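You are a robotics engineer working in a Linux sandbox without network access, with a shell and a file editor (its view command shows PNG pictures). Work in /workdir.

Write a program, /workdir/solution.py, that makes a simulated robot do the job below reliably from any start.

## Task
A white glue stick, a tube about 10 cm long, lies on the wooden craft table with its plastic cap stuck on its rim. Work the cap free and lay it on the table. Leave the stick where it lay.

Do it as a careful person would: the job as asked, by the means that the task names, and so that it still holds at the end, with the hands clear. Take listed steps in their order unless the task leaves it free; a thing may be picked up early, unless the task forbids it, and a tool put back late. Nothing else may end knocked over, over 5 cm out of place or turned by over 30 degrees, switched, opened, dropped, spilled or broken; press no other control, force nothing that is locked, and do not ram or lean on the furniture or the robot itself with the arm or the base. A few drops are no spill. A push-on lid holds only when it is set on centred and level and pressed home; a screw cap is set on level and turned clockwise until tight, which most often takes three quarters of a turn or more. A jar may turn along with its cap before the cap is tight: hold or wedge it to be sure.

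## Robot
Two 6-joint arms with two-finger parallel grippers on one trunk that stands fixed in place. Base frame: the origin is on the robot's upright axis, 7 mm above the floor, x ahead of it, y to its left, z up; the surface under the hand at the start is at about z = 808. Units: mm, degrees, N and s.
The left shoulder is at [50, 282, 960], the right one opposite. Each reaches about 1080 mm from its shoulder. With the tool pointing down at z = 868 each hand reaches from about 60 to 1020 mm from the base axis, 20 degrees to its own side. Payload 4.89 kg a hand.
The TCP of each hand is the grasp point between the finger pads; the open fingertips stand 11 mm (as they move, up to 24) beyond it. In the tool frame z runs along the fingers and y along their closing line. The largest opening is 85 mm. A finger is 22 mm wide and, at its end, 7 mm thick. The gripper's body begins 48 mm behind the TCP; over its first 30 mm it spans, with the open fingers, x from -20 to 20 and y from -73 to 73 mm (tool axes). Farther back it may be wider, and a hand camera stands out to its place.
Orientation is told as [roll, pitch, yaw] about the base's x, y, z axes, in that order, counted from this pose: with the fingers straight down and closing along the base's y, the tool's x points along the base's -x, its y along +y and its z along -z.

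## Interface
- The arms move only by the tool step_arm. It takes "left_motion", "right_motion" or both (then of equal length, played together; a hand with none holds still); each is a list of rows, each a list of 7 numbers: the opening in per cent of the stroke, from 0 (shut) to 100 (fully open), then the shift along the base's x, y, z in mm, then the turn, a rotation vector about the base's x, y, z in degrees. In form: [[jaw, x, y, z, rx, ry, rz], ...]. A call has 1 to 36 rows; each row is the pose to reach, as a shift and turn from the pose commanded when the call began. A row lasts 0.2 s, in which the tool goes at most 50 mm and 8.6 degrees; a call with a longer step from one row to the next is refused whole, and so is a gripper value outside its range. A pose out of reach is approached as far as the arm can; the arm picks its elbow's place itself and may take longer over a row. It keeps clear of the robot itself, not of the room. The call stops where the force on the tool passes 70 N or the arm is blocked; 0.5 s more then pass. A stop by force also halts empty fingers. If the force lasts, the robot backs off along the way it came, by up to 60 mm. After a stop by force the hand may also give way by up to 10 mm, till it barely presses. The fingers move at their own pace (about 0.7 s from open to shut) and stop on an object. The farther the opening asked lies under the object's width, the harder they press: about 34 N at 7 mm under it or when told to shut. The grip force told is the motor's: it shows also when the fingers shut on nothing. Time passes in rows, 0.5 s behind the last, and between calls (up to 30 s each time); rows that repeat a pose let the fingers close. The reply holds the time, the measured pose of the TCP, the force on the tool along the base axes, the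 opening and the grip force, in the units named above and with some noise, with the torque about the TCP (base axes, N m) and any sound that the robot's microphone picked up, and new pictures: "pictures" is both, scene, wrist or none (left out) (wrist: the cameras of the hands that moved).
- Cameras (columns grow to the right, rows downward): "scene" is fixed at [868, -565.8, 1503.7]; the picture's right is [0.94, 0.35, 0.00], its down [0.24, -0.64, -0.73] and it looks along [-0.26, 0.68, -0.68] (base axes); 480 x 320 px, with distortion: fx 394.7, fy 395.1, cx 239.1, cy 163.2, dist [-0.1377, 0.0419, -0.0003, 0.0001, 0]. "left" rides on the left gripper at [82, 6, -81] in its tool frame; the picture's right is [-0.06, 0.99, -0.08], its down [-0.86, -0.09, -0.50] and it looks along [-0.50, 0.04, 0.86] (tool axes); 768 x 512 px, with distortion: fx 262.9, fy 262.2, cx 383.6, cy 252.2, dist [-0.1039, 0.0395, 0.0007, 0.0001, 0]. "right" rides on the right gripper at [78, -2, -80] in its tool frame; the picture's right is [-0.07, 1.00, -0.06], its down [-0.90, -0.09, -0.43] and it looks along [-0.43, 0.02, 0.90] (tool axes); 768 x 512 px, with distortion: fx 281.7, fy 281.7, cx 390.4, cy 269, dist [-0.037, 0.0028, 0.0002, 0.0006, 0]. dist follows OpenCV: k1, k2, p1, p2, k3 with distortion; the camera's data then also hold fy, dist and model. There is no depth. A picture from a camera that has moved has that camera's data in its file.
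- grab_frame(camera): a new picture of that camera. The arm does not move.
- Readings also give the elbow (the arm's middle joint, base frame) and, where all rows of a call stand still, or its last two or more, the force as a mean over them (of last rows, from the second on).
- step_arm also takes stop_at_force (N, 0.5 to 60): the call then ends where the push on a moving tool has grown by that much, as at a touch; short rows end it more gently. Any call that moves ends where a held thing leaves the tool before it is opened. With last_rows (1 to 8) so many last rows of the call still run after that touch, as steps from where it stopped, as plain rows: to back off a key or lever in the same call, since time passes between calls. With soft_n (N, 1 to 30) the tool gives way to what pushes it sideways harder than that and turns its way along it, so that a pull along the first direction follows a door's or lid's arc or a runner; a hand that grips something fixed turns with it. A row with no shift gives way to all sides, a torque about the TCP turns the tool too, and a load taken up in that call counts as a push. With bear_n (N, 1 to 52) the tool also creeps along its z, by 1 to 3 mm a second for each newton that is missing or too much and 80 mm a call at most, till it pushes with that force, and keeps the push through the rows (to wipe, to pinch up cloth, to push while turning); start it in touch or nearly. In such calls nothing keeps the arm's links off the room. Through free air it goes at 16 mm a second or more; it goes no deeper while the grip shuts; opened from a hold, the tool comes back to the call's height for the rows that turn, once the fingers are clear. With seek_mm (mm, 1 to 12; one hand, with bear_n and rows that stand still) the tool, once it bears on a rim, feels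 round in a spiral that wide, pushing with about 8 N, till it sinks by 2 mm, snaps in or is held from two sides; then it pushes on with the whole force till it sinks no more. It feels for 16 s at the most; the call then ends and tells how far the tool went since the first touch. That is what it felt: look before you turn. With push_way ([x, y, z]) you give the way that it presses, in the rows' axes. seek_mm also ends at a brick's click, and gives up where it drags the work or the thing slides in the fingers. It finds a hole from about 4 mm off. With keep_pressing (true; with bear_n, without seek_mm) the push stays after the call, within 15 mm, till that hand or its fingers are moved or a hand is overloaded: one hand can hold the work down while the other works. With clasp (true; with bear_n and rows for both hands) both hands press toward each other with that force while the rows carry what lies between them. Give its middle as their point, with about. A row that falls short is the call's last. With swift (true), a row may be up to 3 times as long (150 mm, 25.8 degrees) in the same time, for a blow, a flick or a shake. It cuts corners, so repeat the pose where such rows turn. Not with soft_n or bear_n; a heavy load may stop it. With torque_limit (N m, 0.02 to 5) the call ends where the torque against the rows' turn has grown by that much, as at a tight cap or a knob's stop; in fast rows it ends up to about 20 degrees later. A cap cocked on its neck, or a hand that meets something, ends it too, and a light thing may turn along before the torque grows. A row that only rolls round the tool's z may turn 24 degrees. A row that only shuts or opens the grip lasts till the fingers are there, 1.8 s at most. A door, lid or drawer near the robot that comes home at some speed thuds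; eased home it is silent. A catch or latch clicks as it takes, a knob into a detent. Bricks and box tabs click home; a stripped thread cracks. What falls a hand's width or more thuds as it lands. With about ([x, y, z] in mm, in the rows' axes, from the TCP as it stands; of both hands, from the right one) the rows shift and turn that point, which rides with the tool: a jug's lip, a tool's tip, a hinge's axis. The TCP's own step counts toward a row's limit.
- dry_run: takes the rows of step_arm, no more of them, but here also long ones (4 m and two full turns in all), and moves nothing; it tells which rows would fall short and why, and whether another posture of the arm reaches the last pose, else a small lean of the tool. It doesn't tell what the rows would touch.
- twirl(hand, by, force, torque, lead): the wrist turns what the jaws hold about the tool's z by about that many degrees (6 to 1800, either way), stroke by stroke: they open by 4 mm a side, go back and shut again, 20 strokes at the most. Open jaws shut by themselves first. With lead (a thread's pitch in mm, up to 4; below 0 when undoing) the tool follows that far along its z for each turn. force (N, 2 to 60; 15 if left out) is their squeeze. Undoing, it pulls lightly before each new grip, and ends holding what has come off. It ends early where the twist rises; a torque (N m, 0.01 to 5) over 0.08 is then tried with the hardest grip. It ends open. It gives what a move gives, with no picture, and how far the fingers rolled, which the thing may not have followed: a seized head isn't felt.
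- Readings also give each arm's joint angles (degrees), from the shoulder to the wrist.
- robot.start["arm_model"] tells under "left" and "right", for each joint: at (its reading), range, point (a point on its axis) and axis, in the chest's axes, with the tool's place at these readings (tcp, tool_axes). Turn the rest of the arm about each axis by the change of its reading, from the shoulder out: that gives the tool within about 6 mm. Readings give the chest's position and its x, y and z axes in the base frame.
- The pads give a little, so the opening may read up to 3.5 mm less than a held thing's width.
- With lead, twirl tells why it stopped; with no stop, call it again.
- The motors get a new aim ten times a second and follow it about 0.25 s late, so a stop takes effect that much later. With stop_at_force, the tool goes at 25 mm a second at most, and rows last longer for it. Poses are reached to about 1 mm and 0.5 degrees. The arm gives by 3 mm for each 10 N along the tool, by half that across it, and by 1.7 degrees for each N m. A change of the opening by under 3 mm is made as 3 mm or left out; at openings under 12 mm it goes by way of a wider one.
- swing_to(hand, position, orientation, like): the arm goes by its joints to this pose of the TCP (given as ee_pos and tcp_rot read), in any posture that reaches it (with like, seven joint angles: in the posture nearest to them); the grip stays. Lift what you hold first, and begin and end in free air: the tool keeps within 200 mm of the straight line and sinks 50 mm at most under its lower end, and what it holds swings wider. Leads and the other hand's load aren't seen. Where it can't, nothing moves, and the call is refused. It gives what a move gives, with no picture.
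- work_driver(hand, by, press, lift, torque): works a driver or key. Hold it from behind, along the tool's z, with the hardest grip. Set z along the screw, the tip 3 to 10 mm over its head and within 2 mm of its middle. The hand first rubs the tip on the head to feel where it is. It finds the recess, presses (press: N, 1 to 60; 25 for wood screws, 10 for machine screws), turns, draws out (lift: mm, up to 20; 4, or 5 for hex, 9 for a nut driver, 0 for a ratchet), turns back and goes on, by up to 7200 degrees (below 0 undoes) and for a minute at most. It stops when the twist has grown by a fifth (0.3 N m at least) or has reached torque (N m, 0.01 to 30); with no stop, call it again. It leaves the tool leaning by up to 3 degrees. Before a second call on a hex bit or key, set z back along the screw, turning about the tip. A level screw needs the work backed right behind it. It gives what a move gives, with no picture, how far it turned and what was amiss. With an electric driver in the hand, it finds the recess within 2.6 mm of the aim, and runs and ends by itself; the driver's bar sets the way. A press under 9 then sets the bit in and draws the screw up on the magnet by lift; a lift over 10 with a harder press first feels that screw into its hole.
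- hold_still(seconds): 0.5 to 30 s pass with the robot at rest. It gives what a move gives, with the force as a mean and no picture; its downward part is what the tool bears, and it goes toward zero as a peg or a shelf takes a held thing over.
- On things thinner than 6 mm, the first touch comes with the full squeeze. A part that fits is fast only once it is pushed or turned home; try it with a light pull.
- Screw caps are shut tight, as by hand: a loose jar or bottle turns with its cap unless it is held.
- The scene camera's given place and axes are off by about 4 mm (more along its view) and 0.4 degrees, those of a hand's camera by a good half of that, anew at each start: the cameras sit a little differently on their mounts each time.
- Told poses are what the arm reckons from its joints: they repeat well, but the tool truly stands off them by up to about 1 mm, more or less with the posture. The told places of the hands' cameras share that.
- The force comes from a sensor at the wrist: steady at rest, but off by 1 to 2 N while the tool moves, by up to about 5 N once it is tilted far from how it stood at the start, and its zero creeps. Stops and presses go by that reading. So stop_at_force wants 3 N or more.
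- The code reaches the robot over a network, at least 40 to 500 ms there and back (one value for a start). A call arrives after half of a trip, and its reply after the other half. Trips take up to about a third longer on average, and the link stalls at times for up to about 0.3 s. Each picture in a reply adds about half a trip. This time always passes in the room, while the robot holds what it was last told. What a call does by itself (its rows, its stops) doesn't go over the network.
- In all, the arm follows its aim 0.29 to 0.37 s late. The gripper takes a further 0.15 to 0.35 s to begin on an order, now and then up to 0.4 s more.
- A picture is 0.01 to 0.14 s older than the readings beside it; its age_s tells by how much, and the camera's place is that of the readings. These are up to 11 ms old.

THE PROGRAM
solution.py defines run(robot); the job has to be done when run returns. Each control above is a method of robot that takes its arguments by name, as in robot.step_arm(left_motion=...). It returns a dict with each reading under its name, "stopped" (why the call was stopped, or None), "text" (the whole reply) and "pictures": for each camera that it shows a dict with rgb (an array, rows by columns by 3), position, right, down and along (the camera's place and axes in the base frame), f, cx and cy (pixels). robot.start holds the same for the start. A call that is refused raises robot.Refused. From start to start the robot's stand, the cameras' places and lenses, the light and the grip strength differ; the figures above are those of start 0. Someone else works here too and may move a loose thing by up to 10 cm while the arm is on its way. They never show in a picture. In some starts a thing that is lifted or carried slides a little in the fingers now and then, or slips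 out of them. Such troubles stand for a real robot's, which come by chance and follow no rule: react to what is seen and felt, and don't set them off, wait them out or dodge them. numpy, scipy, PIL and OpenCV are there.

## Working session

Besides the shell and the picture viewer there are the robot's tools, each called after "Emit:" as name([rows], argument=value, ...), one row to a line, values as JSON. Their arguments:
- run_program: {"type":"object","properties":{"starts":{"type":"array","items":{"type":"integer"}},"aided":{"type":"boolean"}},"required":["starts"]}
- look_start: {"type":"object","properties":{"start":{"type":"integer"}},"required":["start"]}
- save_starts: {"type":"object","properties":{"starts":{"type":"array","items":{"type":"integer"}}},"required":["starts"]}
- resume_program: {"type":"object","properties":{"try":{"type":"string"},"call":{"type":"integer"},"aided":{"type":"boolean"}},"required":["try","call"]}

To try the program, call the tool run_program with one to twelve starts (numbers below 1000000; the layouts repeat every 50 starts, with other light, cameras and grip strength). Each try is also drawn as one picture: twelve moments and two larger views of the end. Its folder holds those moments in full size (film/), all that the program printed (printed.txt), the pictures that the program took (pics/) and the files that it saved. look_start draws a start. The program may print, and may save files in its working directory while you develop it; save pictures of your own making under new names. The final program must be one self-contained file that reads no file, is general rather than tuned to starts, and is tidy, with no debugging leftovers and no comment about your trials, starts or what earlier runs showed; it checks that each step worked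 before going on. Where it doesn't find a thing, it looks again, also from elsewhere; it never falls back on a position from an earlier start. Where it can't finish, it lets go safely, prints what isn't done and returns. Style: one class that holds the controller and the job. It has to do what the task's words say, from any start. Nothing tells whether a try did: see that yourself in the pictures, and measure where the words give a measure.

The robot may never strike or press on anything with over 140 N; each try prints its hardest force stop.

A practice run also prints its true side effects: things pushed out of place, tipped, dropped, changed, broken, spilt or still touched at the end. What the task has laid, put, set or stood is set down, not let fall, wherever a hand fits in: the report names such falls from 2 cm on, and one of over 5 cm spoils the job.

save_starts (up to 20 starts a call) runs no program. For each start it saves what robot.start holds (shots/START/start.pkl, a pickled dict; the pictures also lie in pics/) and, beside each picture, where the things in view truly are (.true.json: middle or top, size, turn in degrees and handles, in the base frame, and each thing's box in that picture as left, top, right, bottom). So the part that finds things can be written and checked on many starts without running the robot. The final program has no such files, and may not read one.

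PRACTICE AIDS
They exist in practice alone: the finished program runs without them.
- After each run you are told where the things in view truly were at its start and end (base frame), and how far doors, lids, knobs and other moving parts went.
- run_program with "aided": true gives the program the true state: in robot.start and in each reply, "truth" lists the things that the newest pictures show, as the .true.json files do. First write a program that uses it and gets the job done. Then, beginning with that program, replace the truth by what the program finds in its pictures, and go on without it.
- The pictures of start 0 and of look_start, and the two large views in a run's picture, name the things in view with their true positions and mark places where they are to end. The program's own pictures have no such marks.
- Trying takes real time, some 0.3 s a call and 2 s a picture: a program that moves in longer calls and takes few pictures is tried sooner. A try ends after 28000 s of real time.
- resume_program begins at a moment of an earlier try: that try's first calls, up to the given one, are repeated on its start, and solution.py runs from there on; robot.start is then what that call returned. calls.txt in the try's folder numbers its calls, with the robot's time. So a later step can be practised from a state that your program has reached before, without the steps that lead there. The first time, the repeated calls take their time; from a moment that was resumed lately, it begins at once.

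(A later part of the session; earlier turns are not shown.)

View /tmp/ends.png

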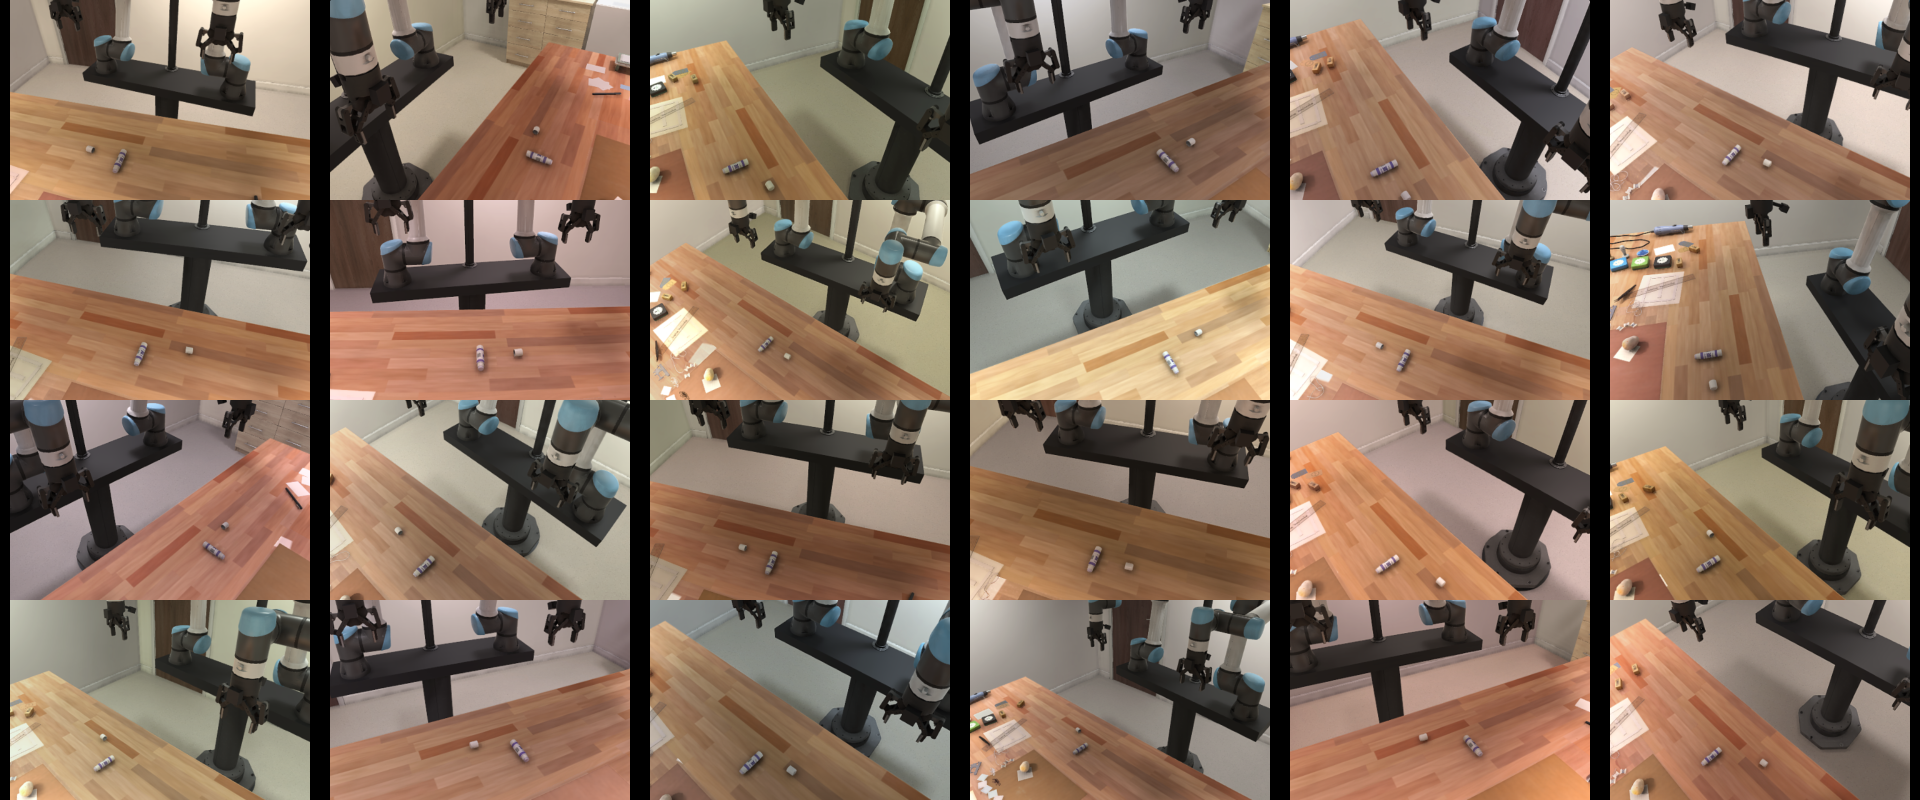

